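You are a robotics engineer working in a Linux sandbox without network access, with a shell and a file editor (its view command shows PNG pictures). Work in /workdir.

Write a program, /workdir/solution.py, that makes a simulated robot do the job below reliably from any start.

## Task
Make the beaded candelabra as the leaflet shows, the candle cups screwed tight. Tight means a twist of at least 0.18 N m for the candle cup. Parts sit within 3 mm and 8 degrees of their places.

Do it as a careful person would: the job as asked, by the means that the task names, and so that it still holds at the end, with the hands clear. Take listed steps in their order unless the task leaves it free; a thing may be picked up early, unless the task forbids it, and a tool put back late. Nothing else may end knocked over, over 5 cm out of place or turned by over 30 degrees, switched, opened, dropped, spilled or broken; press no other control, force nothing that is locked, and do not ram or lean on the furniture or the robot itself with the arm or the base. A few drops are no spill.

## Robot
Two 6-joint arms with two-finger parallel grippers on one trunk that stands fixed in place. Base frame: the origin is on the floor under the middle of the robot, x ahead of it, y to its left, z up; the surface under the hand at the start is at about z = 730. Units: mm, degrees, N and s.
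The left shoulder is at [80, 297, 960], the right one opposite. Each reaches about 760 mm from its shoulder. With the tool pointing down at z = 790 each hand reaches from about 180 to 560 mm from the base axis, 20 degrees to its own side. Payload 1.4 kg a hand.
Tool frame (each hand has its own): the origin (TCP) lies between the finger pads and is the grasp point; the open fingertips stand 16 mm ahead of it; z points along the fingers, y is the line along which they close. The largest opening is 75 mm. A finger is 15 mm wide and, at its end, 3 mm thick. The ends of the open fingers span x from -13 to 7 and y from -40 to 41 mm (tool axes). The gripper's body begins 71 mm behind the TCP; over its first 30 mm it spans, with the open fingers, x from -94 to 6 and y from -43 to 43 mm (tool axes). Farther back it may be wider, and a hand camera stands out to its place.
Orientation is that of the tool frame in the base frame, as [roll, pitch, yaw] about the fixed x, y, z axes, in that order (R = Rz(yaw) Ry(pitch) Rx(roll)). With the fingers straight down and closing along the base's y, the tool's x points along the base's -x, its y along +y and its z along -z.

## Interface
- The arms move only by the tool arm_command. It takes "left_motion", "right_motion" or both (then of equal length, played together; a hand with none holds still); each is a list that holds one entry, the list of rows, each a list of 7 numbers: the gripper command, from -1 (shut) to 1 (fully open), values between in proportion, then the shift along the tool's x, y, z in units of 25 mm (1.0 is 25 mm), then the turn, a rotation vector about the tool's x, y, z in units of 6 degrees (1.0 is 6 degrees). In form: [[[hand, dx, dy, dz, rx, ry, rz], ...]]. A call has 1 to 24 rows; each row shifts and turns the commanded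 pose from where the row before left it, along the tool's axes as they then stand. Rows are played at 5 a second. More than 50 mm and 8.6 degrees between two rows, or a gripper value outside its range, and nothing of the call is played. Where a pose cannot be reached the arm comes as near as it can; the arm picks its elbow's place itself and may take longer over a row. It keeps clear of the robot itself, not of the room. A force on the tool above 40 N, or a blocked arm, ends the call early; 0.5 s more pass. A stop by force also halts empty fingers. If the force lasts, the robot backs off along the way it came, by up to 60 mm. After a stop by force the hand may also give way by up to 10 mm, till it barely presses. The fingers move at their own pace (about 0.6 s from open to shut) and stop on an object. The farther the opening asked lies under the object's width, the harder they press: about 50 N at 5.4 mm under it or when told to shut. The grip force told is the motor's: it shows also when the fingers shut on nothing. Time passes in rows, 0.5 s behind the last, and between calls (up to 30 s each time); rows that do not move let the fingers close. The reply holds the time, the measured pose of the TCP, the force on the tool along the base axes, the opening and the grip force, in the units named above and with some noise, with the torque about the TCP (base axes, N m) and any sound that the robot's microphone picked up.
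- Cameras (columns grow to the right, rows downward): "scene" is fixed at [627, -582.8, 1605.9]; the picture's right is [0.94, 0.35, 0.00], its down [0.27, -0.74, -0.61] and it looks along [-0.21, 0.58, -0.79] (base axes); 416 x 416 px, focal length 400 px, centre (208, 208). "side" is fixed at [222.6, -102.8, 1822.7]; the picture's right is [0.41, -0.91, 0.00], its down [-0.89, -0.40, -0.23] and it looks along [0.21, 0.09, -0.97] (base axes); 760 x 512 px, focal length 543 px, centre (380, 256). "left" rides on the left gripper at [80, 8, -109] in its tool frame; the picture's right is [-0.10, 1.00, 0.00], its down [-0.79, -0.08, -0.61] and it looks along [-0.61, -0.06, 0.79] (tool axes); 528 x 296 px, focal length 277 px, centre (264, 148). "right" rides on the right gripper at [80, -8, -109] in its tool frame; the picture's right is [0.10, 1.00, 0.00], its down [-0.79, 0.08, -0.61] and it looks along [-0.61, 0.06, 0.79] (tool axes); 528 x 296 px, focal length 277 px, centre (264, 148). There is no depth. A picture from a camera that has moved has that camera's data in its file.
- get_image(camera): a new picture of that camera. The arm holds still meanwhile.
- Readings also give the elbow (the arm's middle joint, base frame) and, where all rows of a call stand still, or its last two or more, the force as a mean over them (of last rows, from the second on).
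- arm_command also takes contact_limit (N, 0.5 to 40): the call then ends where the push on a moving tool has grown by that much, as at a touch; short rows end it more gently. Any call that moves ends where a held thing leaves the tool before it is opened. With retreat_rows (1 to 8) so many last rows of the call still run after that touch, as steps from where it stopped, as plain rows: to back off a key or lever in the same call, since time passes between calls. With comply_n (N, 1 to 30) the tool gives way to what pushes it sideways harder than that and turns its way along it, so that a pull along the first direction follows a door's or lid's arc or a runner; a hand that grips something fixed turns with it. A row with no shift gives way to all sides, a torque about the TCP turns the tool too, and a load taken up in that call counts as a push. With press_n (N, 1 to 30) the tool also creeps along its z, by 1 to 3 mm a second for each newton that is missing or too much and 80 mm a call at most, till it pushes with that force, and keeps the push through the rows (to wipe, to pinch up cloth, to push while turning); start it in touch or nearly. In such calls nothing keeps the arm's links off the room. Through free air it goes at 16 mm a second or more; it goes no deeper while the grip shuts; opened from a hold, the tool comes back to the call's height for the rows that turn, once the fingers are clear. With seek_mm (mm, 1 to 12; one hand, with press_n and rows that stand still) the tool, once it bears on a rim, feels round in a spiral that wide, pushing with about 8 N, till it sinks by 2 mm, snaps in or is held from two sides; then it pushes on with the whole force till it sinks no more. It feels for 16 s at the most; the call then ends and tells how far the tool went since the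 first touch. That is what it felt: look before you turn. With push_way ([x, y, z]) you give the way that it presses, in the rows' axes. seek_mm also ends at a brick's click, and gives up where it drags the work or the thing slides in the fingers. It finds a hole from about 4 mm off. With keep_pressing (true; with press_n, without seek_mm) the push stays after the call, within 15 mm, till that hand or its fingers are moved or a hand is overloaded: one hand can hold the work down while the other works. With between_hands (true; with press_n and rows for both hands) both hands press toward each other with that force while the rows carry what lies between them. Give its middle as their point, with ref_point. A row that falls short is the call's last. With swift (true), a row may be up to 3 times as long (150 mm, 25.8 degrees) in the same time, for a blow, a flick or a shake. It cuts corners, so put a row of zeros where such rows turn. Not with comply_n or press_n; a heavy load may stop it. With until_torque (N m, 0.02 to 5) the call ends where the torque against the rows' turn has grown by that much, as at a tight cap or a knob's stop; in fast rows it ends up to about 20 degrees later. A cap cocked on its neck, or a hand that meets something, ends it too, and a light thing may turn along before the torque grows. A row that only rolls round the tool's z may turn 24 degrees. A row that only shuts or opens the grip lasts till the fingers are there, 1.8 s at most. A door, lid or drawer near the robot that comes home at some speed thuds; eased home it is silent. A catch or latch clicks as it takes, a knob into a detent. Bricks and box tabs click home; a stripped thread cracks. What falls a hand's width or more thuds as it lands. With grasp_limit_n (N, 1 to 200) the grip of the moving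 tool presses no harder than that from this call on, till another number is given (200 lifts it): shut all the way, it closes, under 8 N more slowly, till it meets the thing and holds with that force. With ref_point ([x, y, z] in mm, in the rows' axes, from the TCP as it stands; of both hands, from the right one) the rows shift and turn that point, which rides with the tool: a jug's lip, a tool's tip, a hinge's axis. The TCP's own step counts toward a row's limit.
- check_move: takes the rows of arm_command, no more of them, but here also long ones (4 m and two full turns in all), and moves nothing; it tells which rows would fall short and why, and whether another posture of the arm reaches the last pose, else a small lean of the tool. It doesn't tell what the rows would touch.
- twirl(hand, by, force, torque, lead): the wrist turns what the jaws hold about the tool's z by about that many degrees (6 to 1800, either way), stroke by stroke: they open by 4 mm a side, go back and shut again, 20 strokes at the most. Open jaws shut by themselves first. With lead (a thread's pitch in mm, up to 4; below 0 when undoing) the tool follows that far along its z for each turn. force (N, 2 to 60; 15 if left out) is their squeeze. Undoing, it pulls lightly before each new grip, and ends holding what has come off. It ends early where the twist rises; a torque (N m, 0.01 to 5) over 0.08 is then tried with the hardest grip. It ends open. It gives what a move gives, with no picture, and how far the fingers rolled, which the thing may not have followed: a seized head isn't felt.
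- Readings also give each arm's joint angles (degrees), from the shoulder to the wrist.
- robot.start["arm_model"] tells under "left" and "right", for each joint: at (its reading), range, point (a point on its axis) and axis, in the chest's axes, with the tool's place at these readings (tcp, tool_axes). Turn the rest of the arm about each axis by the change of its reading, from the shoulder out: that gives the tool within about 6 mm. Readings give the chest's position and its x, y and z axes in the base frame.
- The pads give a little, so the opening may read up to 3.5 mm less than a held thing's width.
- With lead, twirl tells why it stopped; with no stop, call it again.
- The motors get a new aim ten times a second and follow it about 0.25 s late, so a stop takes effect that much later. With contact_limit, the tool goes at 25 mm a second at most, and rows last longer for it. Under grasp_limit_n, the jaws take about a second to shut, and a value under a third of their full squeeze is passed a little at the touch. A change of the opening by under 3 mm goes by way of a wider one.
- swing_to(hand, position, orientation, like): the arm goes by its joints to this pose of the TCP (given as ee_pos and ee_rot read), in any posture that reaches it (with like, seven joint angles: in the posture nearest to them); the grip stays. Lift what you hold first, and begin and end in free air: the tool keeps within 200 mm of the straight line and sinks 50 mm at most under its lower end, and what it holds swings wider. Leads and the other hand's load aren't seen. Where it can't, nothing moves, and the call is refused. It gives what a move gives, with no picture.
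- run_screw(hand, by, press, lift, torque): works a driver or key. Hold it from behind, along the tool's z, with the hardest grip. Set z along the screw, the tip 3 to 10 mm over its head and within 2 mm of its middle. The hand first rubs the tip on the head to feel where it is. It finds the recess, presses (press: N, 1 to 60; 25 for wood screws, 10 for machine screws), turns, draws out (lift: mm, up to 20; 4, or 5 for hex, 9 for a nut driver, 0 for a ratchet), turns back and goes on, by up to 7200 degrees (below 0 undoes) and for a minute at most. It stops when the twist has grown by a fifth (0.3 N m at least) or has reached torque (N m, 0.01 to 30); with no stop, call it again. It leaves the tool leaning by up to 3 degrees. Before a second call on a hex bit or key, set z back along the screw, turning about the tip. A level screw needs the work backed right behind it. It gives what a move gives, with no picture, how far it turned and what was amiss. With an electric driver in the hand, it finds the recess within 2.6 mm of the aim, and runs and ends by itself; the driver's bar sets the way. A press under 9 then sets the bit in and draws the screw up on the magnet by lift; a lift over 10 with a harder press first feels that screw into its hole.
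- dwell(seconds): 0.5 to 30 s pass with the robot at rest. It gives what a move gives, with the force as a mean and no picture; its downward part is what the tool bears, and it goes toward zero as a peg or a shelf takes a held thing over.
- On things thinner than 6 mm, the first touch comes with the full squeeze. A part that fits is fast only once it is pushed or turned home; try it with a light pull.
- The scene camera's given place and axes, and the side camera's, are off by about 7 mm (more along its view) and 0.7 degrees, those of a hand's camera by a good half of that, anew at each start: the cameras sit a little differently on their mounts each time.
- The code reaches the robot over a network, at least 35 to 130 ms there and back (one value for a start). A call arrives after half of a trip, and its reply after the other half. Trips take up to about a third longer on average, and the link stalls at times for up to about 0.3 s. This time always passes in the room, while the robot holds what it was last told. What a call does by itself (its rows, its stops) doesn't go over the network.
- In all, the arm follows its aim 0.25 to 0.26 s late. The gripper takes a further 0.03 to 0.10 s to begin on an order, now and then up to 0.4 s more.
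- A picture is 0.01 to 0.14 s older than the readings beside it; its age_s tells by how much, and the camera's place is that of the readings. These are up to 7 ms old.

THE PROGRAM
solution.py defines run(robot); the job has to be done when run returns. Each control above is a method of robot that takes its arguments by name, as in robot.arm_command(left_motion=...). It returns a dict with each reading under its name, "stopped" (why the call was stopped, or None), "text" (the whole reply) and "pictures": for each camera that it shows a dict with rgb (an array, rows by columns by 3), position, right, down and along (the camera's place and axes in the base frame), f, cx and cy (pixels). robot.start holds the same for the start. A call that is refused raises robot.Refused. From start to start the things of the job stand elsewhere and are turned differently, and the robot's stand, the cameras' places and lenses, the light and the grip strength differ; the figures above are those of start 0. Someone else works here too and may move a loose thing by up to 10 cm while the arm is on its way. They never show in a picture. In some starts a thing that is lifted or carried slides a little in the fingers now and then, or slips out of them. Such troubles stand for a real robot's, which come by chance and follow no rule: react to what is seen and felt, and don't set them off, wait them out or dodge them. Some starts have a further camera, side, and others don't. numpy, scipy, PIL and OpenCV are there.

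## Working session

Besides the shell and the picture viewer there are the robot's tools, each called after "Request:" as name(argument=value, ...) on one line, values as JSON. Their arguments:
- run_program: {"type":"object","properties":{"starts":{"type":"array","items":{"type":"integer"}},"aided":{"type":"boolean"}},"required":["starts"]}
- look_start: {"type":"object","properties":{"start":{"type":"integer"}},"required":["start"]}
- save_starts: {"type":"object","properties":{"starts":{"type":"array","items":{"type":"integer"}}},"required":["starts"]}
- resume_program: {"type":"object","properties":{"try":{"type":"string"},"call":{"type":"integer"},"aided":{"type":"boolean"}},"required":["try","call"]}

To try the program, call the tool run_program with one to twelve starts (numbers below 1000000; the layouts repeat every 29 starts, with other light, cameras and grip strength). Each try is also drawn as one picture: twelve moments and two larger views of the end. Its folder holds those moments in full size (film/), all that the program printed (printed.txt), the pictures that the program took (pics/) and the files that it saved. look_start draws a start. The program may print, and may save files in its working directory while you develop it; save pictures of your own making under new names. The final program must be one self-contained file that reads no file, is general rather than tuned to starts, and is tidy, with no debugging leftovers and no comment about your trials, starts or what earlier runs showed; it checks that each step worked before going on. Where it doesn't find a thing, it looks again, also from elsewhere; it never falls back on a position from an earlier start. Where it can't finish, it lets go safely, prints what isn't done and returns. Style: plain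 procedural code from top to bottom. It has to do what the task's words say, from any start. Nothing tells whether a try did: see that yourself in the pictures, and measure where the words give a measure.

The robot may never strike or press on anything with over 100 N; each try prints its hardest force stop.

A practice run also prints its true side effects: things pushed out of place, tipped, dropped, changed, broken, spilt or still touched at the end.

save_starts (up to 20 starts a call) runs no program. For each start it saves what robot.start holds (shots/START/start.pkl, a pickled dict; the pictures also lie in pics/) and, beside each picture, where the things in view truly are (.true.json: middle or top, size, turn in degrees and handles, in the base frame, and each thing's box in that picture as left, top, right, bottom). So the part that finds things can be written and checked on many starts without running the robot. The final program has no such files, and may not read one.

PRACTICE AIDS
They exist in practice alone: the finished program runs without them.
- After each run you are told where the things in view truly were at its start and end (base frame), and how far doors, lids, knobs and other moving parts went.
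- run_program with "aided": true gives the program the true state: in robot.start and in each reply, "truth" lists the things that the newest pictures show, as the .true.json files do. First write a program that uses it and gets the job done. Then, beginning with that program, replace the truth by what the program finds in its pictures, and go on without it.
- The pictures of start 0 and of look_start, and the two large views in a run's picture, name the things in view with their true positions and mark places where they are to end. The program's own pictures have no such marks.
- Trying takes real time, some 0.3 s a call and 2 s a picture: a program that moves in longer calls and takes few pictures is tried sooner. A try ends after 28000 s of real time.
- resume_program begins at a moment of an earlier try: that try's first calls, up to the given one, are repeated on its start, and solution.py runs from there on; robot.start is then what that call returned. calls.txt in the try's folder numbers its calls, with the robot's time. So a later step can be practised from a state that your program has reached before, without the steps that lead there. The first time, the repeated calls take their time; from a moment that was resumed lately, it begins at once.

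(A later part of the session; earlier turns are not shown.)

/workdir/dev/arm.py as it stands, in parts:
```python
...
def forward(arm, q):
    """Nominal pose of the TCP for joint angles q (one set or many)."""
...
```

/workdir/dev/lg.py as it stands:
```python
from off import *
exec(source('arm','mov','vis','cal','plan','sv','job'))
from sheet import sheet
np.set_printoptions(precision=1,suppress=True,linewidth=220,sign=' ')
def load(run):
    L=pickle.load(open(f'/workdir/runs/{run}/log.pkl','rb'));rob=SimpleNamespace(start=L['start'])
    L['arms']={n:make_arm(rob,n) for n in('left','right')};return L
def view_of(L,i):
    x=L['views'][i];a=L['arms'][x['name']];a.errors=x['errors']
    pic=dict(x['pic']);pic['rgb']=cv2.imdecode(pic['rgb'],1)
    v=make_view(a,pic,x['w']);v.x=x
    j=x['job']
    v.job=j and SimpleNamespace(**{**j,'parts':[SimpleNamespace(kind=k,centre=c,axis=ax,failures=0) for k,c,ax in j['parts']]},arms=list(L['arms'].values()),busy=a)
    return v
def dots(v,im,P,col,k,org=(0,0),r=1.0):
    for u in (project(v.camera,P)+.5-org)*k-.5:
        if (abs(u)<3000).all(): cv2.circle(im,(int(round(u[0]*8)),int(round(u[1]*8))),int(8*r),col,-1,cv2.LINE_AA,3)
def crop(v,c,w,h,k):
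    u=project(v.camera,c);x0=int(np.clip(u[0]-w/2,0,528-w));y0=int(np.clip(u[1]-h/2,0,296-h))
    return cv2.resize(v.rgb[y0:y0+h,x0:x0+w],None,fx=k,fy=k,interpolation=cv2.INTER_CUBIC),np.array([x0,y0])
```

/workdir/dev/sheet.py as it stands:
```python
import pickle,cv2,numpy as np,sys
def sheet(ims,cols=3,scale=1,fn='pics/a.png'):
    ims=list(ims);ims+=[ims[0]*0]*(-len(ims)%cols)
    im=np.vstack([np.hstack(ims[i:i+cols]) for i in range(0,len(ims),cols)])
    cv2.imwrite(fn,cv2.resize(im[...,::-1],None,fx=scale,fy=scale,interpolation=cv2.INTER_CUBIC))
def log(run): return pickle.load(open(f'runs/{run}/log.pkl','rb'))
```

```bash
cd /workdir; for s in 1 3 5 6; do echo "--- $s"; grep -E "TRIAL|PLAN|PUT|SCREW|Error| rod 0" runs/011_start$s/out.txt | sed -E 's/^ *([0-9.]+) #[0-9]+//; s/\[ +/[/g; s/ +/ /g; s/rod 0\.[0-9]+ \[[^]]*\] hl/ r/' | awk '/^ *r \[/{printf "%s",$0;next}{print}' | cut -c1-250; done
```

```text
--- 1
 PLAN blue (1,) left [456.9 -48. 749.5] h-41 t32 lift 0 cost 1.5 onto -31
  r [-1.9 -4. -0.4] TRIAL blue t32 rod 1 pull False [3.8 -0.3 2.2] [3.4 0.3 -0.5] [3.3 0.2 -0.3] [3.3 0.4 -0.4] [3.2 0.3 -0.3] [3.2 -0.3 -0.4] [3.7 0.4 0. ] Fz [8. 6.2 5.7 4.6 5.1]
  r [-1.4 -2.2 0.5] TRIAL blue t32 rod 1 push False [-2.8 -0.2 4.5] [-2.4 -0.9 0.2] [1.5 -0.2 -0.5] [3.2 -0.8 -0.4] [4.4 0.2 -0.3] [5.6 0.5 -1. ] [6.2 0.6 -0.9] Fz [0.2 -0.4 0. 1. 2.3]
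  r [-1.4 -1.8 0.3] TRIAL blue t32 rod 1 down False [-0.8 -0. 5.2] [-0.3 -0.4 1.8] [0.1 -0.5 -0.1] [-0.1 0.3 -1.7] [-0.2 0.5 -2.1] Fz [0.4 0.2 0.1]
  r [-1.3 -1.5 0.3] TRIAL blue t32 rod 1 wig True [0.4 -0.5 3. ] [-1. -0.1 -6.4] [-1.8 -0.7 -10.4] Fz [0.1]
  r [-1.7 -3.7 0.9] TRIAL blue t32 rod 1 pull False [2.2 0.2 4.6] [2.9 -0. -1.1] [2.8 -0. -0.3] [2.7 0.1 -0.8] [2.7 0.3 -0.5] [2.1 0.2 -0.5] [2.7 0.3 -0.9] Fz [1.7 2.2 3.9 2.1 1.4]
  r [-1.7 -3.7 1. ] TRIAL blue t32 rod 1 push False [-2.4 0.4 6.1] [-3.3 -0.3 0.3] [-1. -0.6 -0.3] [0.4 -0.2 -1.2] [0.7 -0.2 -1.7] [0.7 0. -1.8] [-0. 0.5 -1. ] Fz [0.3 -0.3 1.3 2.7 2.9]
  r [-1.7 -2.8 0.7] TRIAL blue t32 rod 1 down False [-1.7 0.3 5. ] [-0.8 -0. 1.8] [-0.5 -0.2 -0.6] [-0.3 -0.3 -1.8] [-0.4 -0.1 -3.6] Fz [0. 0.9 1.6]
  r [-1.5 -2.7 0.6] TRIAL blue t32 rod 1 wig True [0.5 0.5 4.7] [-0.8 1.4 -4.8] [-1. 0.1 -9.1] Fz [0.1]
 PLAN dish (0,) left [498.7 298.1 734.8] h-0 t32 lift 0 cost 0.5 onto -37
  r [-0.1 -1.6 1.6] TRIAL dish t32 rod 0 pull False [5.1 0.9 5.6] [4.6 0.3 -0.7] [2.4 1.3 -0.7] [2.3 0.8 -1.3] [1.8 0.4 -1.2] [0.3 -0.2 -1.1] [0.6 0.6 -1.6] Fz [1.9 2.4 2.9 2.7 1.8]
  r [-1.5 -3.2 -1.3] TRIAL dish t32 rod 0 push True [-3.2 -0.3 5.4] [-2.8 -0.5 1. ] [-1.7 -0.1 0.1] [0.5 0.7 -2. ] [0.6 0.1 -3. ] [0. 0.3 -11.9] Fz [5.4 -0.5 -1.3 -1.4]
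  r [-1.6 -4.4 -0.4] TRIAL dish t32 rod 0 down True [-0.8 0.5 5.3] [-0.5 0. -0.1] [-0.1 0.5 -0. ] [-0.3 0.9 -3.1] [-0.4 0.8 -9.2] Fz [-0.2 -0.1 -1.4]
  r [-1.7 -4.3 -0.9] TRIAL dish t32 rod 0 wig True [-0.8 0. 0.5] [0.3 1.7 -5.8] [-0.5 1.1 -13.8] Fz [-1.8]
  r [-1.3 -3.1 -0.6] TRIAL dish t32 rod 0 pull False [4.5 0.3 4. ] [4.7 -0.3 0. ] [4.4 0.2 0.2] [4.3 -0.3 0.5] [4.4 0.2 0.8] [4.3 -0.3 0.3] [4.4 -1.1 -0.1] Fz [6.9 4. 4.3 4. 4.8]
  r [-1.7 -3.5 -0.9] TRIAL dish t32 rod 0 push False [-5. -0.1 2.8] [-4. -0.1 0.5] [-0.6 -0.1 0.4] [1.1 -0.2 -0.5] [1.5 -0.1 -1. ] [1.9 0. -1. ] [0.7 0.9 -0.4] Fz [4.2 -1.5 -2. -0.1 -0.9]
  r [-1.2 -2. 0.2] TRIAL dish t32 rod 0 down True [-0.4 -0.2 6.1] [-0.3 0. 1.4] [-0.7 -0.6 -2. ] [-0.1 -0.5 -2.6] [0. -0.1 -9.1] Fz [-0.5 0.8 0.3]
  r [-1.4 -2.7 -0.3] TRIAL dish t32 rod 0 wig True [-0.5 -0.1 3.3] [0.3 0.5 -3.4] [0.3 -1.2 -11. ] Fz [-1.1]
 PLAN cup (-1,) right [720.2 -302.4 748. ] h-0 t43 lift 0 cost -1.2 onto 19
  r [-0.9 2.7 -1. ] TRIAL cup t43 rod -1 pull False [2.8 0.7 2.8] [3.8 -0.7 0.2] [3.9 0.5 -0.1] [3.9 0.1 0.1] [3.8 -0.5 0.5] [3.7 -0.7 0.6] [4.4 -0.1 0.6] Fz [1.9 6.3 6. 2.7 2.9]
  r [-0.5 0.4 -0.7] TRIAL cup t43 rod -1 push False [-4.6 -0.5 4.8] [-4.3 -0.3 1.1] [-2.8 0.1 0. ] [0.2 -0.7 0.3] [0.3 -0.6 -0.3] [0.3 -0.5 -0.5] [-0.4 0.1 -0.5] Fz [0. 0.2 1.1 5.2 7.3]
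  r [-0.3 0.2 -0.8] TRIAL cup t43 rod -1 down False [-0.5 -0.3 5.1] [-1. -0.6 1.2] [-1.1 -0.2 -0.6] [-0.9 0.8 -1.7] [-1.3 0.2 -1.1] Fz [0. -0.3 6.2]
  r [-0.4 0.2 -0.8] TRIAL cup t43 rod -1 wig True [-1.2 -0.3 4.2] [-2.1 1.3 -6.4] [-2.5 0.2 -6.5] Fz [2.6]
  r [-0. 3.5 -3. ] TRIAL cup t43 rod -1 pull True [2.3 -0.7 2. ] [2.5 -0.6 -2.9] [1.5 -1.8 -12. ] Fz [-0.8]
  r [-1.7 5.6 -2.8] TRIAL cup t43 rod -1 push True [-3.7 -0.4 4.4] [-3.2 -0.1 2. ] [-0.8 -0.5 0.5] [0. -0.1 -1.4] [2.5 -0.4 -1.5] [4.8 -0.9 -1.3] [4.2 0.4 -7.9] Fz [8. 1. 0.1 -1.8 -1. ]
  r [-1.8 5.3 -2.2] TRIAL cup t43 rod -1 down True [-1.3 -0.2 5.5] [-0.7 -0.3 2.1] [-0.6 -1.2 -0.3] [-0.7 -1.5 -2.4] [-1. 0.4 -9.1] Fz [-0.2 0.1 -0.1]
  r [-1.1 4.2 -3.6] TRIAL cup t43 rod -1 wig True [1.1 -0.8 4.1] [1. 2.8 -4.9] [1.1 1.9 -9.3] Fz [0.6]
 SCREWED False
--- 3
 PLAN white (-1,) right [704.1 -278.3 736.1] h2 t38 lift 0 cost -1.8 onto 29
 PUT (array([312.3, -50.7, 759.9]), 45, array([0.7, 0.3, 0.6]))
 PLAN green (1,) left [436.7 -136.9 752. ] h-49 t38 lift 0 cost 2.4 onto -21
  r [-1.4 -1.8 -0.6] TRIAL green t38 rod 1 wig True [0.4 -0.2 2.7] [0.7 1.3 -5.5] [0.3 0.5 -11.5] Fz [-0.7]
  r [-1.6 -2. 0.7] TRIAL green t38 rod 1 pull True [2.4 0.1 3.1] [2.3 0.2 -1.5] [-0.2 -0.1 -3.6] [-0.8 -0.5 -9.3] Fz [1.1 -0.7]
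  r [-1.7 -2.5 0.7] TRIAL green t38 rod 1 push True [-3.8 -0.2 4. ] [-3.8 -0.5 -0.7] [-1.7 -0.3 -1.8] [-0. 0. -2.5] [-0.5 -0.1 -9.8] Fz [0.3 0.5 0. ]
  r [-1.6 -2.5 0.8] TRIAL green t38 rod 1 down True [-0.5 -0.4 3.4] [-1.2 -0.5 -1.2] [-0.6 -0.3 -3. ] [-1.1 -0.4 -10.5] Fz [0.4 2.1]
  r [-1.6 -2.6 0.8] TRIAL green t38 rod 1 wig True [-0.4 -0.4 3.6] [-0.7 1.3 -4.9] [-1.5 0.2 -9.5] Fz [-0.2]
 PUT (array([450.2, -100.3, 758.8]), -46, array([-0.1, -0.1, 1. ]))
 PLAN cup (0,) left [432. -188.1 756.8] h-53 t32 lift 0 cost 0.5 onto -28
  r [-2. -2.4 -1.2] TRIAL cup t32 rod 0 wig True [-0.6 0. 4.5] [0.2 0.2 -4.9] [1.8 -0.5 -6. ] Fz [-3.3]
  r [-0.4 -3.9 -2.1] TRIAL cup t32 rod 0 pull True [1.1 0.5 1.8] [2.3 0.1 -2.3] [2.2 0.1 -10.6] Fz [-0.3]
  r [-0.1 -4.1 -0.8] TRIAL cup t32 rod 0 push False [-4.5 -0.5 2.4] [-3.6 -0. 0.6] [-2.2 0.2 -0.2] [-2. -0.1 -0.6] [-1. 0.3 -0.6] [-0.7 0.5 -1. ] [-0.9 -0. -0.1] Fz [3.5 -0.9 0.5 2.1 3.6]
  r [-0.4 -3.6 -1.9] TRIAL cup t32 rod 0 down False [-0.3 0.1 2.9] [-0.1 0.1 0.6] [-0.1 0.1 0.5] [-0. 0.2 -0.1] [1. 0.7 -1.1] Fz [6.9 6.8 9.1]
  r [-1.1 -2.6 -3.3] TRIAL cup t32 rod 0 wig False [-0.8 0.3 3.2] [-1. 0.8 0.8] [-0.8 0.3 2. ] Fz [4.8]
  r [-0.4 -1.6 -3.5] TRIAL cup t32 rod 0 pull True [2.9 -0.3 3.7] [2.7 -0.2 -1.1] [2.6 -0.5 -3.7] [2.7 -0.3 -9.9] Fz [0.6 -0.4]
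  r [-1.1 -2.4 -4.2] TRIAL cup t32 rod 0 push False [-3.6 0.8 4.2] [-3.5 0.7 2.4] [-3.5 -0.1 2.1] [-3.1 0.8 1.8] [-1.9 0.9 1.9] [-0. 1.4 2.2] [2.2 1.6 1.8] Fz [8.6 3.7 5.6 6.5 6.8]
  r [-0.6 -3.3 -2.6] TRIAL cup t32 rod 0 down False [-1.6 0.3 2.8] [-1.6 0.2 1.9] [-1.5 -0.3 0.9] [-1.5 0.1 0.6] [-1. 0.9 -0.7] Fz [5.4 8.9 9.5]
  r [-0.5 -3.6 -2.3] TRIAL cup t32 rod 0 wig False [-0.8 -0.2 2.7] [-0.7 1.5 0.1] [-0.9 1.1 1. ] Fz [4.9]
  r [-0.2 -1.3 -3.3] TRIAL cup t32 rod 0 pull True [2.6 -0.1 3.7] [3. -0.2 -1.2] [2.8 -0.3 -3.3] [3.3 -0.2 -9.9] Fz [-1. -0.1]
 SCREWED False
--- 5
 PLAN red (0,) left [446.8 -95.5 748.7] h-46 t38 lift 0 cost 1.0 onto -37
  r [-1.2 -2.1 -0.5] TRIAL red t38 rod 0 down False [0.6 0.2 5.9] [-0.9 0.6 0.1] [-0.4 0.4 -0.3] [-0.2 0.1 -1.4] [-0. 0. -2.7] Fz [0.6 1.5 2.9]
  r [-1.1 -2.7 -1.8] TRIAL red t38 rod 0 wig True [-1.1 0.4 1.2] [-0.3 0.9 -6.1] [-1.6 0.5 -11.5] Fz [-0.7]
  r [-1.4 -2.8 -0.2] TRIAL red t38 rod 0 pull True [2.1 0.5 2.4] [2.2 0.3 -0.2] [1.7 0.7 -0.1] [1.4 0.1 -0. ] [-1.2 0.5 -3.9] [-1.4 0.4 -10.4] Fz [6.2 5.2 4. 0.8]
  r [-1.1 -2.9 0.2] TRIAL red t38 rod 0 push False [-4.1 0. 4.5] [-3.7 -0.3 0.3] [-1.8 -0.1 0.5] [0.3 -0.1 0.5] [1.7 0.2 -0.3] [1.8 -0.4 -1. ] [1.6 0. -1.5] Fz [2.8 -1.6 0.1 -0.9 1.5]
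  r [-1.3 -2. -0.2] TRIAL red t38 rod 0 down True [-2.5 0.1 3. ] [-2.3 0.1 -0.5] [-2.2 -0.1 -1. ] [-1.3 -0.9 -2.3] [-1.5 -0.3 -7.7] Fz [0.3 0.4 0.7]
  r [-1.2 -1.8 -0.1] TRIAL red t38 rod 0 wig True [-0.9 -0.1 2.6] [-0.1 -0.4 -5.7] [-1.5 -0.6 -12.6] Fz [-0.7]
  r [-1.2 -2.6 0.9] TRIAL red t38 rod 0 pull True [1.7 0.2 3.1] [1.6 0.1 -1.3] [1. 0.1 -1.2] [-1.5 0.2 -4. ] [-1.5 0.1 -11.7] Fz [5.5 2.3 -0.6]
  r [-1.2 -2.3 0.1] TRIAL red t38 rod 0 push False [-3.7 -0.3 5.4] [-3.2 -0.4 0.1] [-1.4 0.1 -1. ] [0.5 -0.6 -1.2] [0.6 -0.2 -1.6] [1. -0.6 -1.8] [0.3 -0.4 -1.4] Fz [0.7 -0.5 -1.4 0.9 1.9]
  r [-1.4 -3. 0.1] TRIAL red t38 rod 0 down True [-2. 0.1 3.9] [-1.6 0.7 0.2] [-1.6 1.2 -1.1] [-1.2 0.5 -4. ] [-1.3 0.6 -10.8] Fz [1.2 1.6 1. ]
 PLAN dish (-1,) right [639.2 -404.8 734.9] h-10 t32 lift 0 cost -3.0 onto 20
  r [-0.7 2.5 -0.7] TRIAL dish t32 rod -1 down True [0.3 -0.2 3.5] [-0.2 0.3 -1.2] [0.3 0.2 -4.2] [0.4 1. -11.5] Fz [-0.1 -0.7]
  r [-0.6 2.7 0.4] TRIAL dish t32 rod -1 wig True [0.1 -0.1 5.4] [0.7 0.6 -3.2] [0.6 -0.4 -9.3] Fz [-0.2]
  r [-0.4 2.4 0.5] TRIAL dish t32 rod -1 pull True [1.9 0.1 3.8] [1.7 0.3 -1.6] [0.4 0.8 -3.3] [-0.1 0.4 -10.4] Fz [0. -0.9]
  r [-0.3 2.1 0.4] TRIAL dish t32 rod -1 push False [-4.8 0.3 4. ] [-4.9 -0.1 0. ] [-3.3 -0. -1.1] [-0. -0.3 -1.3] [2.2 -0.1 -1.9] [2.2 0.5 -2.2] [1.8 -0.3 -2.7] Fz [0.1 0.1 0.7 -0.3 1.2]
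  r [-0.3 1.8 0.4] TRIAL dish t32 rod -1 down True [-1.9 -0.6 4.5] [-1. -0.2 1.9] [-1.4 -0.3 -1.2] [-1.2 -0. -1.2] [-0.3 -0.3 -7.4] Fz [0.5 -1.5 1. ]
  r [-0.4 2.2 0.5] TRIAL dish t32 rod -1 wig True [0.3 -0.4 3.2] [0.1 0.1 -5.3] [-0. -0.2 -10.5] Fz [-0.9]
  r [-0.2 1.4 0.2] TRIAL dish t32 rod -1 pull True [2.8 0. 3.2] [2.8 -0.2 -2. ] [1.3 -0.3 -3.1] [0.3 -0. -11.3] Fz [1.2 -1.3]
  r [-0.3 2.6 0.2] TRIAL dish t32 rod -1 push False [-3.8 -0.3 5.1] [-4.4 0.5 0.5] [-2.6 0. -0.8] [0.5 -0.5 -0.9] [1.7 -0.4 -2. ] [2.7 -0.1 -2.4] [2.1 0.2 -2.7] Fz [0. -0.6 0.2 0. 1.2]
  r [-0.3 2.9 0.9] TRIAL dish t32 rod -1 down True [-1. 0.4 4.9] [-1.5 0.8 1.3] [-1.2 0.1 -1. ] [-0.4 0.5 -3.1] [0.6 0.2 -8.7] Fz [0.3 0. 0. ]
 PLAN cup (1,) left [561.8 285.4 747.7] h-2 t32 lift 0 cost -1.9 onto -30
  r [0.1 -0.7 -1.2] TRIAL cup t32 rod 1 down True [-1.1 1.1 1.6] [-0.4 0.9 -1.1] [-0.6 0.3 -2.3] [-1.7 0.2 -5.4] Fz [3. 3.2]
  r [-1.8 -0.9 0.1] TRIAL cup t32 rod 1 wig True [-0. -0.5 5.6] [-0.3 1.1 -2.7] [-0.4 -0.1 -7.8] Fz [0.]
  r [-2.8 -2.3 -0.6] TRIAL cup t32 rod 1 pull False [3.2 0.2 3.3] [2.7 -0.4 -0.9] [2.9 0. -0.9] [2.9 0.3 -0.5] [2.6 -0.4 -0.9] [2.3 0.5 -0.6] [2.7 -1. -0.8] Fz [5.5 5. 3.2 4.5 3.1]
  r [-2.9 -4.2 -0.7] TRIAL cup t32 rod 1 push False [-3.9 -0.4 4.2] [-3.2 -0.7 0.8] [-1. -1. -1.] [2. -0.7 -0.8] [2.8 -0.4 -0.4] [4.2 -0.6 -0.7] [4.3 -0.8 -0.6] Fz [0.2 -0.4 -0.3 0.2 -0.1]
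  r [-3. -5.2 -0.3] TRIAL cup t32 rod 1 down True [-0.5 0.1 5.5] [0.3 0.5 1.5] [-0.2 0.2 -1. ] [0.2 0.2 -2.9] [0. 0.4 -4.2] Fz [1. -0.6 1.9]
  r [-2.6 -4.9 -1. ] TRIAL cup t32 rod 1 wig True [-0.9 -0.4 4.8] [-0.7 0.8 -2.6] [-1.1 0.4 -7.2] Fz [-0.3]
  r [0.9 -7. -0.8] TRIAL cup t32 rod 1 pull False [5.5 6.9 7.2] [19.2 1. 9.3] [17.2 0.1 8.2] [16. -0.7 7.6] [13.6 -1.1 7.7] [11.4 -0.8 6.9] [28.7 -1.7 3.3] Fz [-0.4 -0.6 -0.1 0.2 0.1]
  r [2.1 1.9 -1.2] TRIAL cup t32 rod 1 push False [-3.9 -0.7 5. ] [-3.2 -0.6 -0.3] [-1. -0.5 -0.7] [1.4 -0.6 -0.7] [1.6 -0.4 -1.1] [2. -0.8 -0.9] [1. -0.6 -0.5] Fz [-0.3 0.2 -0.8 2.9 2.7]
  r [3.2 2.9 -1.4] TRIAL cup t32 rod 1 down False [-0.8 -0.4 5.9] [-1.1 0.2 2.2] [-1.7 0.2 -0.6] [-1.7 0.3 -0.9] [-1.9 0.3 -1.8] Fz [0.3 0.7 3.4]
  r [3.2 3.7 -2.2] TRIAL cup t32 rod 1 wig False [-1. 0.5 4.3] [1.6 1.3 -0.7] [1.6 -0.6 -1.8] Fz [3.3]
  r [3.2 3.1 -2.2] TRIAL cup t32 rod 1 pull False [2.3 -0.3 2.7] [2.3 -0.3 -0.1] [2.2 -0.3 -0.2] [1.7 0.3 0.6] [1.6 -0.1 0.3] [1.5 0.5 0.2] [2. 0.1 0.5] Fz [4.3 4.8 2.8 4.1 4.6]
  r [3.1 2.6 -1.4] TRIAL cup t32 rod 1 push False [-4.6 -0.1 3.6] [-3.6 0.3 0.2] [-2. 0. -0.3] [-1.2 -0.2 -0.5] [1.4 0. -0.5] [1.4 -0.5 -1.1] [0.2 -0.4 -0.4] Fz [0.3 -0.2 0.9 0.2 2.3]
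 PUT (array([446.5, 3. , 769.9]), -38, array([-0., 0., 1.]))
--- 6
 PLAN orange (1,) left [699.1 382.4 742. ] h7 t43 lift 0 cost -2.0 onto -20
  r [-1.3 -0.6 0.2] TRIAL orange t43 rod 1 push True [-4. -1.5 4. ] [-3.7 -1.6 -1. ] [-2.3 -1.4 -2.5] [-3.5 -0.7 -11. ] Fz [1.9 0. ]
  r [-1.2 -2. 0.8] TRIAL orange t43 rod 1 down False [-1.1 0.1 3.8] [-0.7 -0.6 0.2] [-0.5 -0.5 -0.8] [-0.6 -0.7 -1. ] [0.8 0.6 -1.9] Fz [0. 5.9 9.1]
  r [-1.3 -1.3 0.7] TRIAL orange t43 rod 1 wig False [-0.2 -0.2 4.9] [-1.4 1.1 -2.2] [-2.1 1.5 -3.8] Fz [4.7]
  r [-0.8 -0.1 0.8] TRIAL orange t43 rod 1 pull False [2.9 -0.3 3.9] [4.5 -0.3 -0.5] [4.4 -0.7 -0.1] [4.3 -0.5 -0.1] [4.3 -0.7 -0.3] [3.2 -0.6 0.5] [6.6 -1.2 -0.2] Fz [2.1 5. 2.4 2.5 2.1]
  r [-1.1 -1.9 0.3] TRIAL orange t43 rod 1 push False [-3.6 0.1 6.1] [-3.6 -0.9 -0. ] [-0.8 -0.2 0.1] [-1.2 -0. -0.8] [-1. -0.5 -1.3] [-0.1 -0. -1.6] [5. 1.6 -0.2] Fz [0.7 -0.5 1.6 4.6 9. ]
  r [-1.3 -1.7 0.7] TRIAL orange t43 rod 1 down True [-1.5 -0.2 4.9] [-1.7 -0.7 1.7] [-1.8 0.2 -0.2] [-1.5 0.2 -2.2] [-1.7 0.5 -8.3] Fz [1.4 -0.3 1.1]
  r [-0.9 -1. 0.9] TRIAL orange t43 rod 1 wig True [-0.9 -0.4 3.9] [-1.1 0.2 -4.5] [-2.4 -0.8 -9.7] Fz [-0.5]
  r [-1.1 0.3 0.7] TRIAL orange t43 rod 1 pull False [2.1 -0.2 3.4] [4. -0. -0.3] [4. -0.4 -0.1] [3.9 -0.5 0.3] [3.7 0.1 0.5] [2.7 0.3 0.7] [4.7 -0.1 0.7] Fz [2.6 4.6 1.7 2.2 2. ]
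  r [-0.6 -0.3 0.5] TRIAL orange t43 rod 1 push False [-3.5 -0.1 4.7] [-2.7 -0.3 0.1] [-1.5 -1.2 -1.6] [-0.9 -0.8 -1.8] [-0.8 -0.5 -1.9] [-0.1 -0.1 -1.9] [3.8 0.6 -1.5] Fz [0.9 0.8 1.6 4.5 6.4]
  r [-0.7 -0.2 0.5] TRIAL orange t43 rod 1 down True [-1.5 -0.2 4.3] [-1.3 0.1 -0.5] [-1. -0.1 -2. ] [-1.5 -0.8 -4.8] [-1.8 -0.7 -9.2] Fz [0.8 1. 1.2]
 PLAN white (0,) left [345.9 241.2 736.1] h-12 t32 lift 0 cost 0.5 onto -28
  r [-0. 0.3 -1.6] TRIAL white t32 rod 0 push True [-4.5 0.1 2.8] [-4. 0.1 1.3] [-1.9 0.1 0.7] [0.8 -0.5 -0.9] [0.7 -0.4 -3.2] [0.8 -1.2 -10.9] Fz [6.7 1.6 0.4 -0.3]
  r [-0.4 -1.1 0.4] TRIAL white t32 rod 0 down True [-0.5 -0.2 4.6] [-0.4 0.5 0.8] [-0.2 0. -1.1] [-0.1 0.8 -3. ] [-0. 0.6 -8. ] Fz [1.1 0.9 0.3]
  r [-0.5 -1. -0.8] TRIAL white t32 rod 0 wig True [0.1 0.3 3.8] [0.4 1.9 -4.8] [0.2 0.2 -9.5] Fz [-0.4]
  r [-0.3 -1.3 0.2] TRIAL white t32 rod 0 pull False [2.9 -0.2 3.1] [3.3 -0. -0.5] [3.2 0.3 -0.1] [3.2 0.4 0. ] [3.2 0.9 -0.1] [3. 0.8 0.1] [3.8 1. 0.4] Fz [6.5 5.1 4.9 2.1 1.8]
  r [-0.2 -0.4 0.4] TRIAL white t32 rod 0 push False [-3.2 0. 5.5] [-3.3 0.5 0.2] [-2.3 0.2 -0.3] [0.1 0.2 -0.9] [1.1 0.3 -1.5] [1.2 0.3 -1.9] [1. -0.9 -2.1] Fz [0.6 0.2 -1.1 0.4 0.1]
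  r [-0.3 -0.7 0.7] TRIAL white t32 rod 0 down True [-1.1 0.1 3.7] [-0.8 0.3 1.3] [-0.2 -0.1 -0.7] [-0.1 -0.1 -2.2] [-0.2 0.2 -8.1] Fz [0.6 0.5 0.1]
  r [-0.1 -0.3 0.3] TRIAL white t32 rod 0 wig True [-1.1 -0.3 2.5] [0.4 -0.2 -5.1] [0.4 -0.8 -10.3] Fz [-0.2]
  r [-0. 0.1 0.5] TRIAL white t32 rod 0 pull False [3.3 -0.4 3.2] [3.5 -1. -0.2] [3.3 -1. 0.2] [3.5 0.1 -0. ] [3.3 -0.8 0.1] [3.3 -0.5 -0.2] [4.7 -0.9 0.2] Fz [5. 4.9 3.7 5.1 7.7]
  r [-0.2 -0.2 -1.2] TRIAL white t32 rod 0 push True [-4.3 -0.1 3.4] [-3.2 0.1 1.1] [-3. -0.3 0.8] [-0.6 -1.1 -0.2] [0.5 -1. -3.2] [-0.5 -0.6 -10.1] Fz [4.5 4.2 0.3 -1. ]
 PLAN cup (-1,) right [649.3 -34.6 756.8] h24 t38 lift 0 cost 0.7 onto 30
  r [0.7 3.2 0.2] TRIAL cup t38 rod -1 push True [-4.2 -0. 3. ] [-4.1 0.3 -1.6] [-2.9 -0.1 -3. ] [-2.8 0.9 -7.7] Fz [1.5 -0.4]
  r [0.4 5.2 1. ] TRIAL cup t38 rod -1 down False [-2. 0.1 4.3] [-1.9 0.5 0.2] [-2.2 0.2 -1.3] [-2.1 -0.3 -2.5] [-1.9 -0.8 -2.5] Fz [0.5 -0.3 4.9]
  r [-0.8 5.9 1.4] TRIAL cup t38 rod -1 wig True [-1.1 -0.4 3.9] [0.5 0.7 -3.4] [0.4 -0.9 -4.5] Fz [3.1]
  r [0.1 2.6 1.5] TRIAL cup t38 rod -1 pull False [1.7 0.4 2.5] [0.9 -0.1 -2.5] [0.6 0.5 -3.1] Fz [0.2]
  r [0.2 2.9 1.8] TRIAL cup t38 rod -1 push True [-4.4 -0. 4.3] [-4.4 0.4 0.1] [-2.6 -0.2 -1.7] [-0. -0.3 -1.8] [1.8 0.5 -1.9] [4.5 -0.2 -2. ] [4. 0. -3.5] Fz [0.4 -0.7 -0.7 -0.4 -0.7]
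  r [1.2 5.7 1.1] TRIAL cup t38 rod -1 down False [-0.4 -0.1 5.4] [-0.6 0.3 1.4] [-0.9 0.7 -1.1] [-0.5 0.1 -2.4] [-0.6 -0.4 -3.2] Fz [0. 0.7 3. ]
  r [-0.1 5.8 1.3] TRIAL cup t38 rod -1 wig True [0.2 0.1 3.4] [1.1 1.5 -3. ] [1.3 0.6 -4.5] Fz [-0.8]
  r [-0.4 2.3 2. ] TRIAL cup t38 rod -1 pull True [3.2 0.1 6. ] [4.1 -0.2 0.8] [2.2 -0.2 -2.1] [-0.1 0.1 -2.1] [-1.8 0.6 -2.3] [-2.8 -0.1 -3.7] Fz [1. -1.2 -1.6 -1.1]
 SCREWED True
```

```bash
cd /workdir; cat runs/011_start*/out.txt | grep TRIAL | awk '{k=($4=="cup")?"cup":"bead"; n[k" "$8]++; if($9=="True")s[k" "$8]++}END{for(x in n)print x,s[x]"/"n[x]}' | sort; cat runs/011_start*/out.txt | grep "TRIAL.*wig False" | sed -E 's/\[ +/[/g; s/ +/ /g'| cut -c1-150; cat > dev/w3.py <<'EOF'
from lg import *
import glob
for run in sorted(glob.glob('runs/011*')):
    L=load(run[5:]);o=[];last=None
    for i,x in enumerate(L['views']):
        T=[(t['name'][:6],t['centre']) for t in x['truth'] or [] if abs(t['centre'][0]-x['job']['base'][0])<20 and 760<t['centre'][2]<780]
        if T and T!=last: o.append((round(x['t']),T));last=T
    print(run[5:],' '.join(f"{t}:"+'/'.join(f'{c[0]:.0f},{c[1]:.0f}' for n,c in T) for t,T in o)[:420])
EOF
python3 dev/w3.py; grep -h SCREWED runs/011_start*/out.txt | wc -l; grep SCREWED runs/011_start*/out.txt
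```

```text
bead down 31/47
bead pull 16/39
bead push 7/42
bead wig 39/44
cup down 11/27
cup pull 8/28
cup push 8/27
cup wig 12/27
 214.4 #211 TRIAL cup t38 rod 0 wig False [-0.9 -0.3 2.5] [0.1 0.7 0.6] [2.8 -1.5 0.3] Fz [6.5]
 244.1 #245 TRIAL cup t38 rod 0 wig False [-0.2 0.6 3.6] [0.9 0.8 0.7] [2.2 0.1 -0.5] Fz [2.]
 274.2 #279 TRIAL cup t38 rod 0 wig False [-0.3 0.2 1.5] [2.4 1.1 -0.4] [5. -0.9 -0.8] Fz [3.9]
 122.8 #106 TRIAL cup t32 rod 1 wig False [0.8 0.3 3.9] [2.2 1.4 -1.8] [2.9 -0.1 -1.1] Fz [4.7]
 27.4 #24 TRIAL red t32 rod 1 wig False [0.5 -0.5 4.6] [2.8 1.1 -0.7] [3.2 -0.1 0. ] Fz [4.9]
 57.9 #58 TRIAL red t32 rod 1 wig False [-0.1 -0.4 4. ] [1.7 1.1 -0.4] [2.1 0.4 -0.4] Fz [2.7]
 201.4 #201 TRIAL cup t32 rod -1 wig False [-0.7 -0.7 3.3] [-1.4 0.3 -1.1] [-1.3 -0.6 -1.8] Fz [7.7]
 231.4 #235 TRIAL cup t32 rod -1 wig False [0.3 -0. 4.8] [1.9 0.4 -1.4] [2.2 -0.9 -2.5] Fz [4.5]
 213.3 #220 TRIAL cup t38 rod 0 wig False [-1.2 0.1 2.7] [-0.1 1.2 1. ] [3.9 1.4 1. ] Fz [7.6]
 241.7 #254 TRIAL cup t38 rod 0 wig False [-0.3 0.3 2.7] [0.6 1.7 -0.2] [7. 2.8 0.5] Fz [7.]
 42.2 #41 TRIAL blue t38 rod 0 wig False [0.4 1.2 2.4] [3. 2. -2.] [3.6 0.2 -1.7] Fz [0.7]
 231.3 #235 TRIAL cup t32 rod 1 wig False [0.7 5.6 6.5] [16.2 0. 8.7] [31.9 -1. 4.5] Fz [0.]
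 245.1 #243 TRIAL cup t38 rod -1 wig False [-0.3 -0.1 5.9] [1.1 1. -1.8] [1.5 0.4 -1.6] Fz [-0.1]
 132.6 #116 TRIAL cup t32 rod 0 wig False [-0.8 0.3 3.2] [-1. 0.8 0.8] [-0.8 0.3 2. ] Fz [4.8]
 159.1 #147 TRIAL cup t32 rod 0 wig False [-0.8 -0.2 2.7] [-0.7 1.5 0.1] [-0.9 1.1 1. ] Fz [4.9]
 27.8 #24 TRIAL red t32 rod -1 wig False [-0.4 0.3 3. ] [0.6 0.5 0.5] [1.2 -0.7 2.1] Fz [11.7]
 175.1 #176 TRIAL cup t32 rod 0 wig False [-0.4 -0. 1.6] [-0.3 0.6 -0.7] [-1.2 -1.6 -0.4] Fz [4.9]
 202.1 #207 TRIAL cup t32 rod 0 wig False [-0.3 0. 3.7] [-0.8 1. -0.9] [-0.6 -0.1 0.1] Fz [5.7]
 254.8 #259 TRIAL cup t32 rod 1 wig False [-1. 0.5 4.3] [1.6 1.3 -0.7] [1.6 -0.6 -1.8] Fz [3.3]
 37.6 #31 TRIAL orange t43 rod 1 wig False [-0.2 -0.2 4.9] [-1.4 1.1 -2.2] [-2.1 1.5 -3.8] Fz [4.7]
011_start1 81:531,23 159:531,-55/531,23 208:524,-56/528,22
011_start11 83:531,-33 161:530,124/531,-33 202:526,121/526,-35 232:526,121/527,-35 238:527,121/527,-35 262:527,122/527,-35
011_start15 93:530,95 132:529,94 155:520,95 164:539,109
011_start16 173:530,45 196:528,45 396:529,45
011_start18 99:531,-33 182:530,123/531,-33 201:525,124/527,-32 236:525,124/528,-32 243:526,124/528,-32 393:537,124/518,-31
011_start21 77:581,-5 156:581,-5/581,-82 201:573,-6/579,-83 210:580,-2/580,-79 224:573,-2/579,-79 232:582,6/581,-71
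011_start27 82:530,73 161:530,-5/530,73 185:528,-4/530,73 208:529,-4/530,73 216:527,-5/529,72 224:527,-5/529,73 284:527,-5/529,72
011_start3 
011_start31 123:530,23 147:529,22 169:525,19 176:525,20
011_start36 78:530,-55
011_start5 86:530,-55 131:531,-55 145:530,-55 159:531,-55 170:531,-55/530,-133 189:529,-54/527,-132 197:527,-54/526,-132 226:520,-53/525,-130 235:533,-47/527,-124 264:533,-47/528,-125
011_start6 100:532,123 191:532,122/531,45 198:532,125/531,47 215:531,126/528,48
8
runs/011_start1/out.txt: 248.3 #243 SCREWED False
runs/011_start15/out.txt: 193.5 #176 SCREWED False
runs/011_start16/out.txt: 396.0 #323 SCREWED True
runs/011_start18/out.txt: 393.1 #329 SCREWED True
runs/011_start21/out.txt: 250.4 #249 SCREWED False
runs/011_start27/out.txt: 283.5 #278 SCREWED False
runs/011_start3/out.txt: 178.8 #162 SCREWED False
runs/011_start6/out.txt: 413.3 #313 SCREWED True
```

```bash
cd /workdir; for s in 6 18 27; do echo "--- $s"; awk '/TRIAL cup/{buf=$0;next}{buf=buf"\n"$0}END{print buf}' runs/011_start$s/out.txt | sed -E 's/^ *([0-9.]+) #[0-9]+/\1/; s/\[ +/[/g; s/ +/ /g; s/stop turn_cup<screw stopped in/  stop/; s/\((left|right) hand\)//' | cut -c1-150; done; for s in 1 3 15 21; do awk '/TRIAL cup/{buf="";next}{buf=buf"\n"$0}END{print buf}' runs/011_start$s/out.txt | cut -c1-170 | head -4; done
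```

```text
--- 6
266.0 TRIAL cup t38 rod -1 pull True [3.2 0.1 6. ] [4.1 -0.2 0.8] [2.2 -0.2 -2.1] [-0.1 0.1 -2.1] [-1.8 0.6 -2.3] [-2.8 -0.1 -3.7] Fz [1. -1.2 -1.6 -1
268.5 stroke t38 30..-34 at -34 [-3.1 3.1 0.2] F [-3.4, -3.2, -0.7] M [0.09, 0.01, 0.01] 26.6
280.0 stroke t38 86..-34 at -34 [-2.7 2.6 1.5] F [-3.9, -3.5, 1.5] M [-0.07, 0.01, 0.06] 25.9
290.2 stroke t38 86..-34 at -34 [-2.6 3. 1. ] F [-4.9, -3.3, 0.2] M [0.02, -0.22, 0.03] 26.2
300.5 stroke t38 86..-34 at -34 [-2.7 2.4 2. ] F [-1.2, -2.3, 0.0] M [0.01, 0.05, 0.03] 26.1
311.0 stroke t38 86..-34 at -34 [-2.1 3.2 2.3] F [-5.1, -4.1, 1.7] M [0.26, -0.16, 0.07] 26.2
321.7 stroke t38 86..-34 at -34 [-2.7 3.3 0.5] F [-1.2, -3.0, -0.5] M [-0.11, 0.11, 0.03] 26.4
332.0 stroke t38 86..-34 at -34 [-2.1 2.8 2.4] F [-3.3, -3.2, 0.7] M [0.23, -0.17, 0.03] 25.6
342.2 stroke t38 86..-34 at -34 [-2.7 2.9 1.9] F [-4.8, -5.5, 0.8] M [0.23, -0.15, 0.07] 26.6
352.5 stroke t38 86..-34 at -34 [-2.3 3.3 1.7] F [-4.2, -5.0, 0.7] M [0.3, -0.23, 0.03] 25.5
362.5 stroke t38 86..-34 at -34 [-2.4 3.1 1.8] F [-4.2, -4.8, 1.7] M [0.27, -0.18, 0.04] 26.6
376.6 stroke t38 90..-34 at -34 [-2. 2.7 0.9] F [-4.7, -4.1, -0.6] M [0.01, -0.17, 0.07] 25.6
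390.7 stroke t38 90..-34 at -34 [-1.8 3. 3. ] F [0.1, -1.5, 1.0] M [0.23, 0.0, 0.05] 26.4
401.7   stop row 12 : the torque grew by the amount asked; the commanded pose is now p [525.4 -31. 857.7] F [-2.6, -1.9, -1.0] w 25.5
401.7 stroke t38 90..-34 at 54 [-2.1 2.6 3.1] F [-2.6, -1.9, -1.0] M [0.02, -0.18, -0.23] 25.5
406.9   stop row 3 : the torque grew by the amount asked; the commanded pose is now t p [527. -31.9 857.1] F [-5.1, -1.6, -2.9] w 25.6
406.9 stroke t38 90..-34 at 91 [-2.4 2.3 2.4] F [-5.1, -1.6, -2.9] M [0.32, -0.18, -0.16] 25.6
413.3 SCREWED True
413.3 seen v32 -0.19673148845868127 err [6.2 -2.2 0. ] tilt 0
--- 18
256.5 TRIAL cup t38 rod 0 push True [-4.3 -0.7 3.7] [-4.2 -0.6 0.3] [-3.1 -0.8 -2. ] [-3.1 -0.4 -2.1] [-2.9 0.1 -2.5] [-3.1 -0.3 -6.2] Fz [-0.2 -0.1 1
259.0 stroke t38 -28..-92 at -92 [5.7 -0.6 5. ] F [7.9, -1.1, -3.4] M [-0.33, 0.21, 0.02] 25.6
271.0 stroke t38 27..-93 at -91 [5.1 1.4 11.4] F [-3.7, 4.5, 2.7] M [-0.01, 0.29, 0.03] 26.5
281.7 stroke t38 27..-93 at -91 [5.8 0.8 11.3] F [3.3, 1.1, 4.9] M [0.06, 0.38, 0.03] 25.4
292.1 stroke t38 27..-93 at -91 [5.3 1. 11. ] F [-5.2, 3.2, 1.5] M [-0.16, 0.29, 0.02] 26.5
302.7 stroke t38 27..-93 at -92 [5.2 0. 11.5] F [-3.7, 2.5, 2.2] M [-0.15, 0.37, 0.06] 25.4
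312.4 stroke t38 27..-93 at -92 [4.5 0.2 11.3] F [-2.0, 2.2, 2.4] M [-0.1, 0.32, 0.03] 26.5
322.1 stroke t38 27..-93 at -92 [4.9 -0.3 10.8] F [3.2, -0.2, 1.8] M [-0.19, 0.3, 0.06] 25.4
332.2 stroke t38 27..-93 at -92 [4.7 0.9 11. ] F [-4.6, 1.0, 0.2] M [0.0, 0.32, 0.05] 26.5
342.1 stroke t38 27..-93 at -91 [4.1 0.9 11.3] F [-5.0, 1.0, 1.0] M [-0.07, 0.38, 0.06] 25.5
352.3 stroke t38 27..-93 at -92 [3.8 1.4 10.5] F [-4.2, -0.2, -0.3] M [0.0, 0.3, 0.07] 26.6
366.3 stroke t38 31..-93 at -92 [5.3 0.2 10.9] F [-5.6, 1.3, -0.5] M [-0.09, 0.32, 0.03] 25.3
380.4   stop row 6 : the torque grew by the amount asked; the commanded pose is now th p [532. 46.5 928. ] F [7.1, -2.0, 1.2] w 26.5
380.4 stroke t38 31..-93 at -80 [6.8 -0.6 11.5] F [7.1, -2.0, 1.2] M [0.15, 0.21, -0.17] 26.5
387.4   stop row 3 : the torque grew by the amount asked; the commanded pose is now th p [521.9 42.6 916.8] F [-3.3, 3.2, 0.9] w 26.3
387.4 stroke t38 31..-93 at 32 [-1.3 0.3 0.6] F [-3.3, 3.2, 0.9] M [-0.03, -0.15, -0.14] 26.3
393.1 SCREWED True
393.1 seen v37 0.4914854242790625 
--- 27
267.7 TRIAL cup t38 rod -1 down True [-0.3 -0.3 5.1] [-0.3 -0.2 0.9] [0.1 -0.2 -1.3] [-0.1 0.3 -2.4] [-0.4 -0.2 -4. ] Fz [0. 1. 5.7]
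270.2 stroke t38 25..-39 at -39 [0.1 -3.3 1.7] F [-5.8, -5.1, -5.7] M [-0.15, -0.14, 0.01] 25.7
283.5 SCREWED False
283.5 seen v33 1.0363890094256476 err [6. 0.8 -4. ] tilt 0

 236.1 #236  stroke t43 19..-45 at -45 [-3.2  0.5  1.9] F [-4.0, -2.2, 0.1] M [0.05, 0.04, 0.05] 26.6
 248.3 #243 SCREWED False
 248.3 #244  seen v29 None 

 166.7 #155  stroke t32 -28..-84 at -84 [-0.3  3.4 10.8] F [-5.1, 1.4, -2.6] M [0.0, -0.04, 0.01] 25.9
 178.8 #162 SCREWED False
 178.8 #163  seen v20 None 

 180.9 #169  stroke t32 -15..-79 at -79 [10.1 -4.4  2.8] F [-4.0, -0.1, -0.9] M [0.02, -0.03, 0.0] 26.0
 193.5 #176 SCREWED False
 193.5 #177  seen v21 None 

 238.6 #242  stroke t32 -23..-71 at -72 [ 3.8 -2.4  2.8] F [-4.6, 1.5, -0.8] M [-0.02, -0.04, 0.0] 26.7
 250.4 #249 SCREWED False
 250.4 #250  seen v30 None 
```

```bash
cd /workdir; cat > dev/w2.py <<'EOF'
from lg import *
L=load(sys.argv[1]);t0,t1=map(float,sys.argv[2:4])
for c in L['calls']:
    if t0<c['t']<t1:
        a=L['arms'][c['name']];p,R=forward(a,c['q']);pa,Ra=forward(a,c['aim'])
        print(f"{c['t']:6.1f} {c['who'][:12]:12s} {'S' if c['stop'] else ' '} aim",c['aim'],'lag',c['aim']-c['q'],'p',p,'dp',p-pa,'F',np.array(c['F']),c['w'])
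EOF
python3 dev/w2.py 011_start18 256 285; python3 dev/w2.py 011_start27 266 290
```

```text
 256.5 trial<experi   aim [-28.3  33.4  82.9  26.6  -0.3  -1.7] lag [-0.1  0.4  1.3  0.6  0.2  0.3] p [ 526.    47.   920.6] dp [ 7.6 -4.2 13.2] F [-0.2 -0.1  6. ] 25.7
 259.0 turn_cup<scr   aim [-21.2  57.4  35.5  73.8 -36.3  65.1] lag [-0.2 -1.2  3.3 -0.9 -0.1  0.7] p [ 531.5   47.6  925.3] dp [ 5.6 -0.5  4.9] F [ 7.9 -1.1 -3.4] 25.6
 261.1 set_grip<scr   aim [-21.2  57.4  35.5  73.8 -36.3  65.1] lag [-0.4 -1.4  3.1 -0.9 -0.4  0.8] p [ 531.9   50.1  922.4] dp [ 6.  2.  2.] F [-1.1  0.5  0.5] 37.6
 263.9 screw<experi   aim [-28.2  34.5  78.   30.4  -0.5  -1.4] lag [-0.1  0.1  1.2  1.2  0.3  0.4] p [ 533.1   42.6  931.6] dp [ 8.4 -4.9 10.5] F [ 3.9 -2.3  0.4] 37.6
 266.2 turn_cup<scr   aim [-35.5  57.2  35.   74.3  35.5 -68. ] lag [-0.2 -0.7  3.6 -0.6 -0.   0. ] p [ 533.4   42.7  934.2] dp [ 7.4 -3.  11.5] F [ 1.  -0.8  1.1] 37.7
 267.2 set_grip<scr   aim [-35.5  57.2  35.   74.3  35.5 -68. ] lag [-0.3 -1.   4.2 -1.9 -0.5 -0.3] p [ 531.5   46.6  933.7] dp [  5.5   0.9  11. ] F [ 1.3 -1.7  1.4] 26.6
 271.0 turn_cup<scr   aim [-21.1  57.7  34.7  74.6 -36.4  65.7] lag [-0.4 -0.4  3.1 -1.   0.1  1.7] p [ 530.7   50.8  932.4] dp [  5.    1.4  11.3] F [-3.7  4.5  2.7] 26.5
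 273.1 set_grip<scr   aim [-21.1  57.7  34.7  74.6 -36.4  65.7] lag [-0.4 -0.6  3.3 -1.3 -0.   1.6] p [ 530.5   51.   931.4] dp [  4.8   1.6  10.3] F [ 1.6 -0.7  0.8] 37.5
 276.8 turn_cup<scr   aim [-35.5  57.2  35.2  74.2  35.5 -68. ] lag [-0.3 -0.9  3.9 -0.5  0.2 -0.1] p [ 534.6   42.5  932.9] dp [ 8.6 -3.2 10.6] F [-3.4  2.8 -0.8] 37.5
 277.8 set_grip<scr   aim [-35.5  57.2  35.2  74.2  35.5 -68. ] lag [-0.4 -1.3  4.5 -1.7 -0.2 -0.4] p [ 532.8   45.9  932.5] dp [  6.8   0.2  10.2] F [-4.4  5.1 -0.2] 25.5
 281.7 turn_cup<scr   aim [-21.1  57.6  34.9  74.5 -36.4  65.7] lag [-0.4 -0.9  4.1 -1.5  0.1  1.4] p [ 531.4   50.2  931.9] dp [  5.7   0.8  11.2] F [ 3.3  1.1  4.9] 25.4
 283.3 set_grip<scr   aim [-21.1  57.6  34.9  74.5 -36.4  65.7] lag [-0.4 -1.   4.3 -1.7  0.1  1.6] p [ 531.2   50.7  931.5] dp [  5.5   1.3  10.8] F [ 0.9 -0.1  0.1] 38.4
 266.5 trial<experi   aim [25.5 35.9 92.8 14.2 -1.1  2.4] lag [ 0.1  0.5  0.6  0.1  0.5  0.1] p [529.2 -80.4 857.3] dp [ 5.1 -0.1  7.6] F [-0.5 -0.9  5.7] 25.7
 267.7 trial<experi   aim [25.5 36.4 93.3 13.1 -1.1  2.4] lag [ 0.1  0.9  1.1 -0.9  0.5  0.1] p [529.2 -80.9 855.7] dp [ 5.1 -0.7 12.1] F [-4.8 -2.9 10.5] 25.7
 270.2 turn_cup<scr   aim [ 32.4  52.2  59.6  55.5 -36.4  68.9] lag [ 0.2 -0.2  0.6 -1.   0.5  0.3] p [529.4 -83.3 858.8] dp [ 0.  -3.3  1.7] F [-5.8 -5.1 -5.7] 25.7
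 271.8 set_grip<scr   aim [ 32.4  52.2  59.6  55.5 -36.4  68.9] lag [ 0.3 -0.1  0.5 -1.   0.3  0.6] p [528.8 -84.3 858.1] dp [-0.6 -4.3  1. ] F [ 1.3  1.3  0.6] 37.6
 274.9 screw<experi   aim [25.1 36.1 91.  15.7 -0.5  1.7] lag [ 0.   0.3  0.3  0.8  0.6 -0.3] p [534.2 -80.4 861.4] dp [ 5.7  0.7  6.2] F [ 3.1  1.4  0. ] 37.6
 277.3 turn_cup<scr   aim [ 17.7  51.9  60.   55.   35.4 -65.3] lag [-0.1  0.6  0.5  0.2 -0.3 -0.6] p [531.3 -80.7 864.5] dp [ 2.8  2.8  8.4] F [-4.7  0.3 -0.6] 38.0
 278.5 set_grip<scr   aim [ 17.7  51.9  60.   55.   35.4 -65.3] lag [-0.2  0.8  0.3  0.7 -2.8 -0.6] p [529.5 -73.2 868.2] dp [  1.   10.3  12.1] F [-1.1  3.7  2.1] 0.0
 281.1 screw<experi   aim [25.1 36.1 91.  15.7 -0.5  1.7] lag [-0.   0.5  0.5  2.3 -0.4 -0.1] p [538.6 -74.8 866.6] dp [ 10.1   6.3  11.4] F [ 1.1  1.6  0.6] 0.0
 282.3 set_grip<let   aim [25.1 36.1 91.  15.7 -0.5  1.7] lag [ 0.1  0.4  0.5  0.9 -0.  -0. ] p [534.8 -78.6 863.1] dp [ 6.3  2.5  7.9] F [-2.4 -0.9 -0.3] 41.6
 283.5 withdraw<let   aim [ 25.1  28.3 101.3  13.4  -0.5   1.7] lag [ 0.   0.3  0.3  0.7  0.2 -0.1] p [501.6 -94.6 869.9] dp [ 4.8  1.4  5.3] F [ 2.6  2.2 -0.2] 41.6
```

```bash
cd /workdir; cat > dev/w4.py <<'EOF'
from lg import *
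# usage: w4 run:i,j,k run:...   crops round the fingertips
ims=[];k=2
for a in sys.argv[1:]:
    run,idx=a.split(':');L=load(run)
    for i in map(int,idx.split(',')):
        v=view_of(L,i);im=cv2.resize(v.rgb[:200,164:364],None,fx=1.5,fy=1.5,interpolation=cv2.INTER_CUBIC)[::-1,::-1].copy()
        cv2.putText(im,f'{run[9:]}:{i}',(3,14),0,.5,(255,0,255),2);ims.append(im)
sheet(ims,min(5,len(ims)),1)
EOF
python3 dev/w4.py 011_start1:21,24,25,26,28 011_start27:24,25,26,32,33 011_start11:20,21,22,23,24
```

```text
(no output)
```

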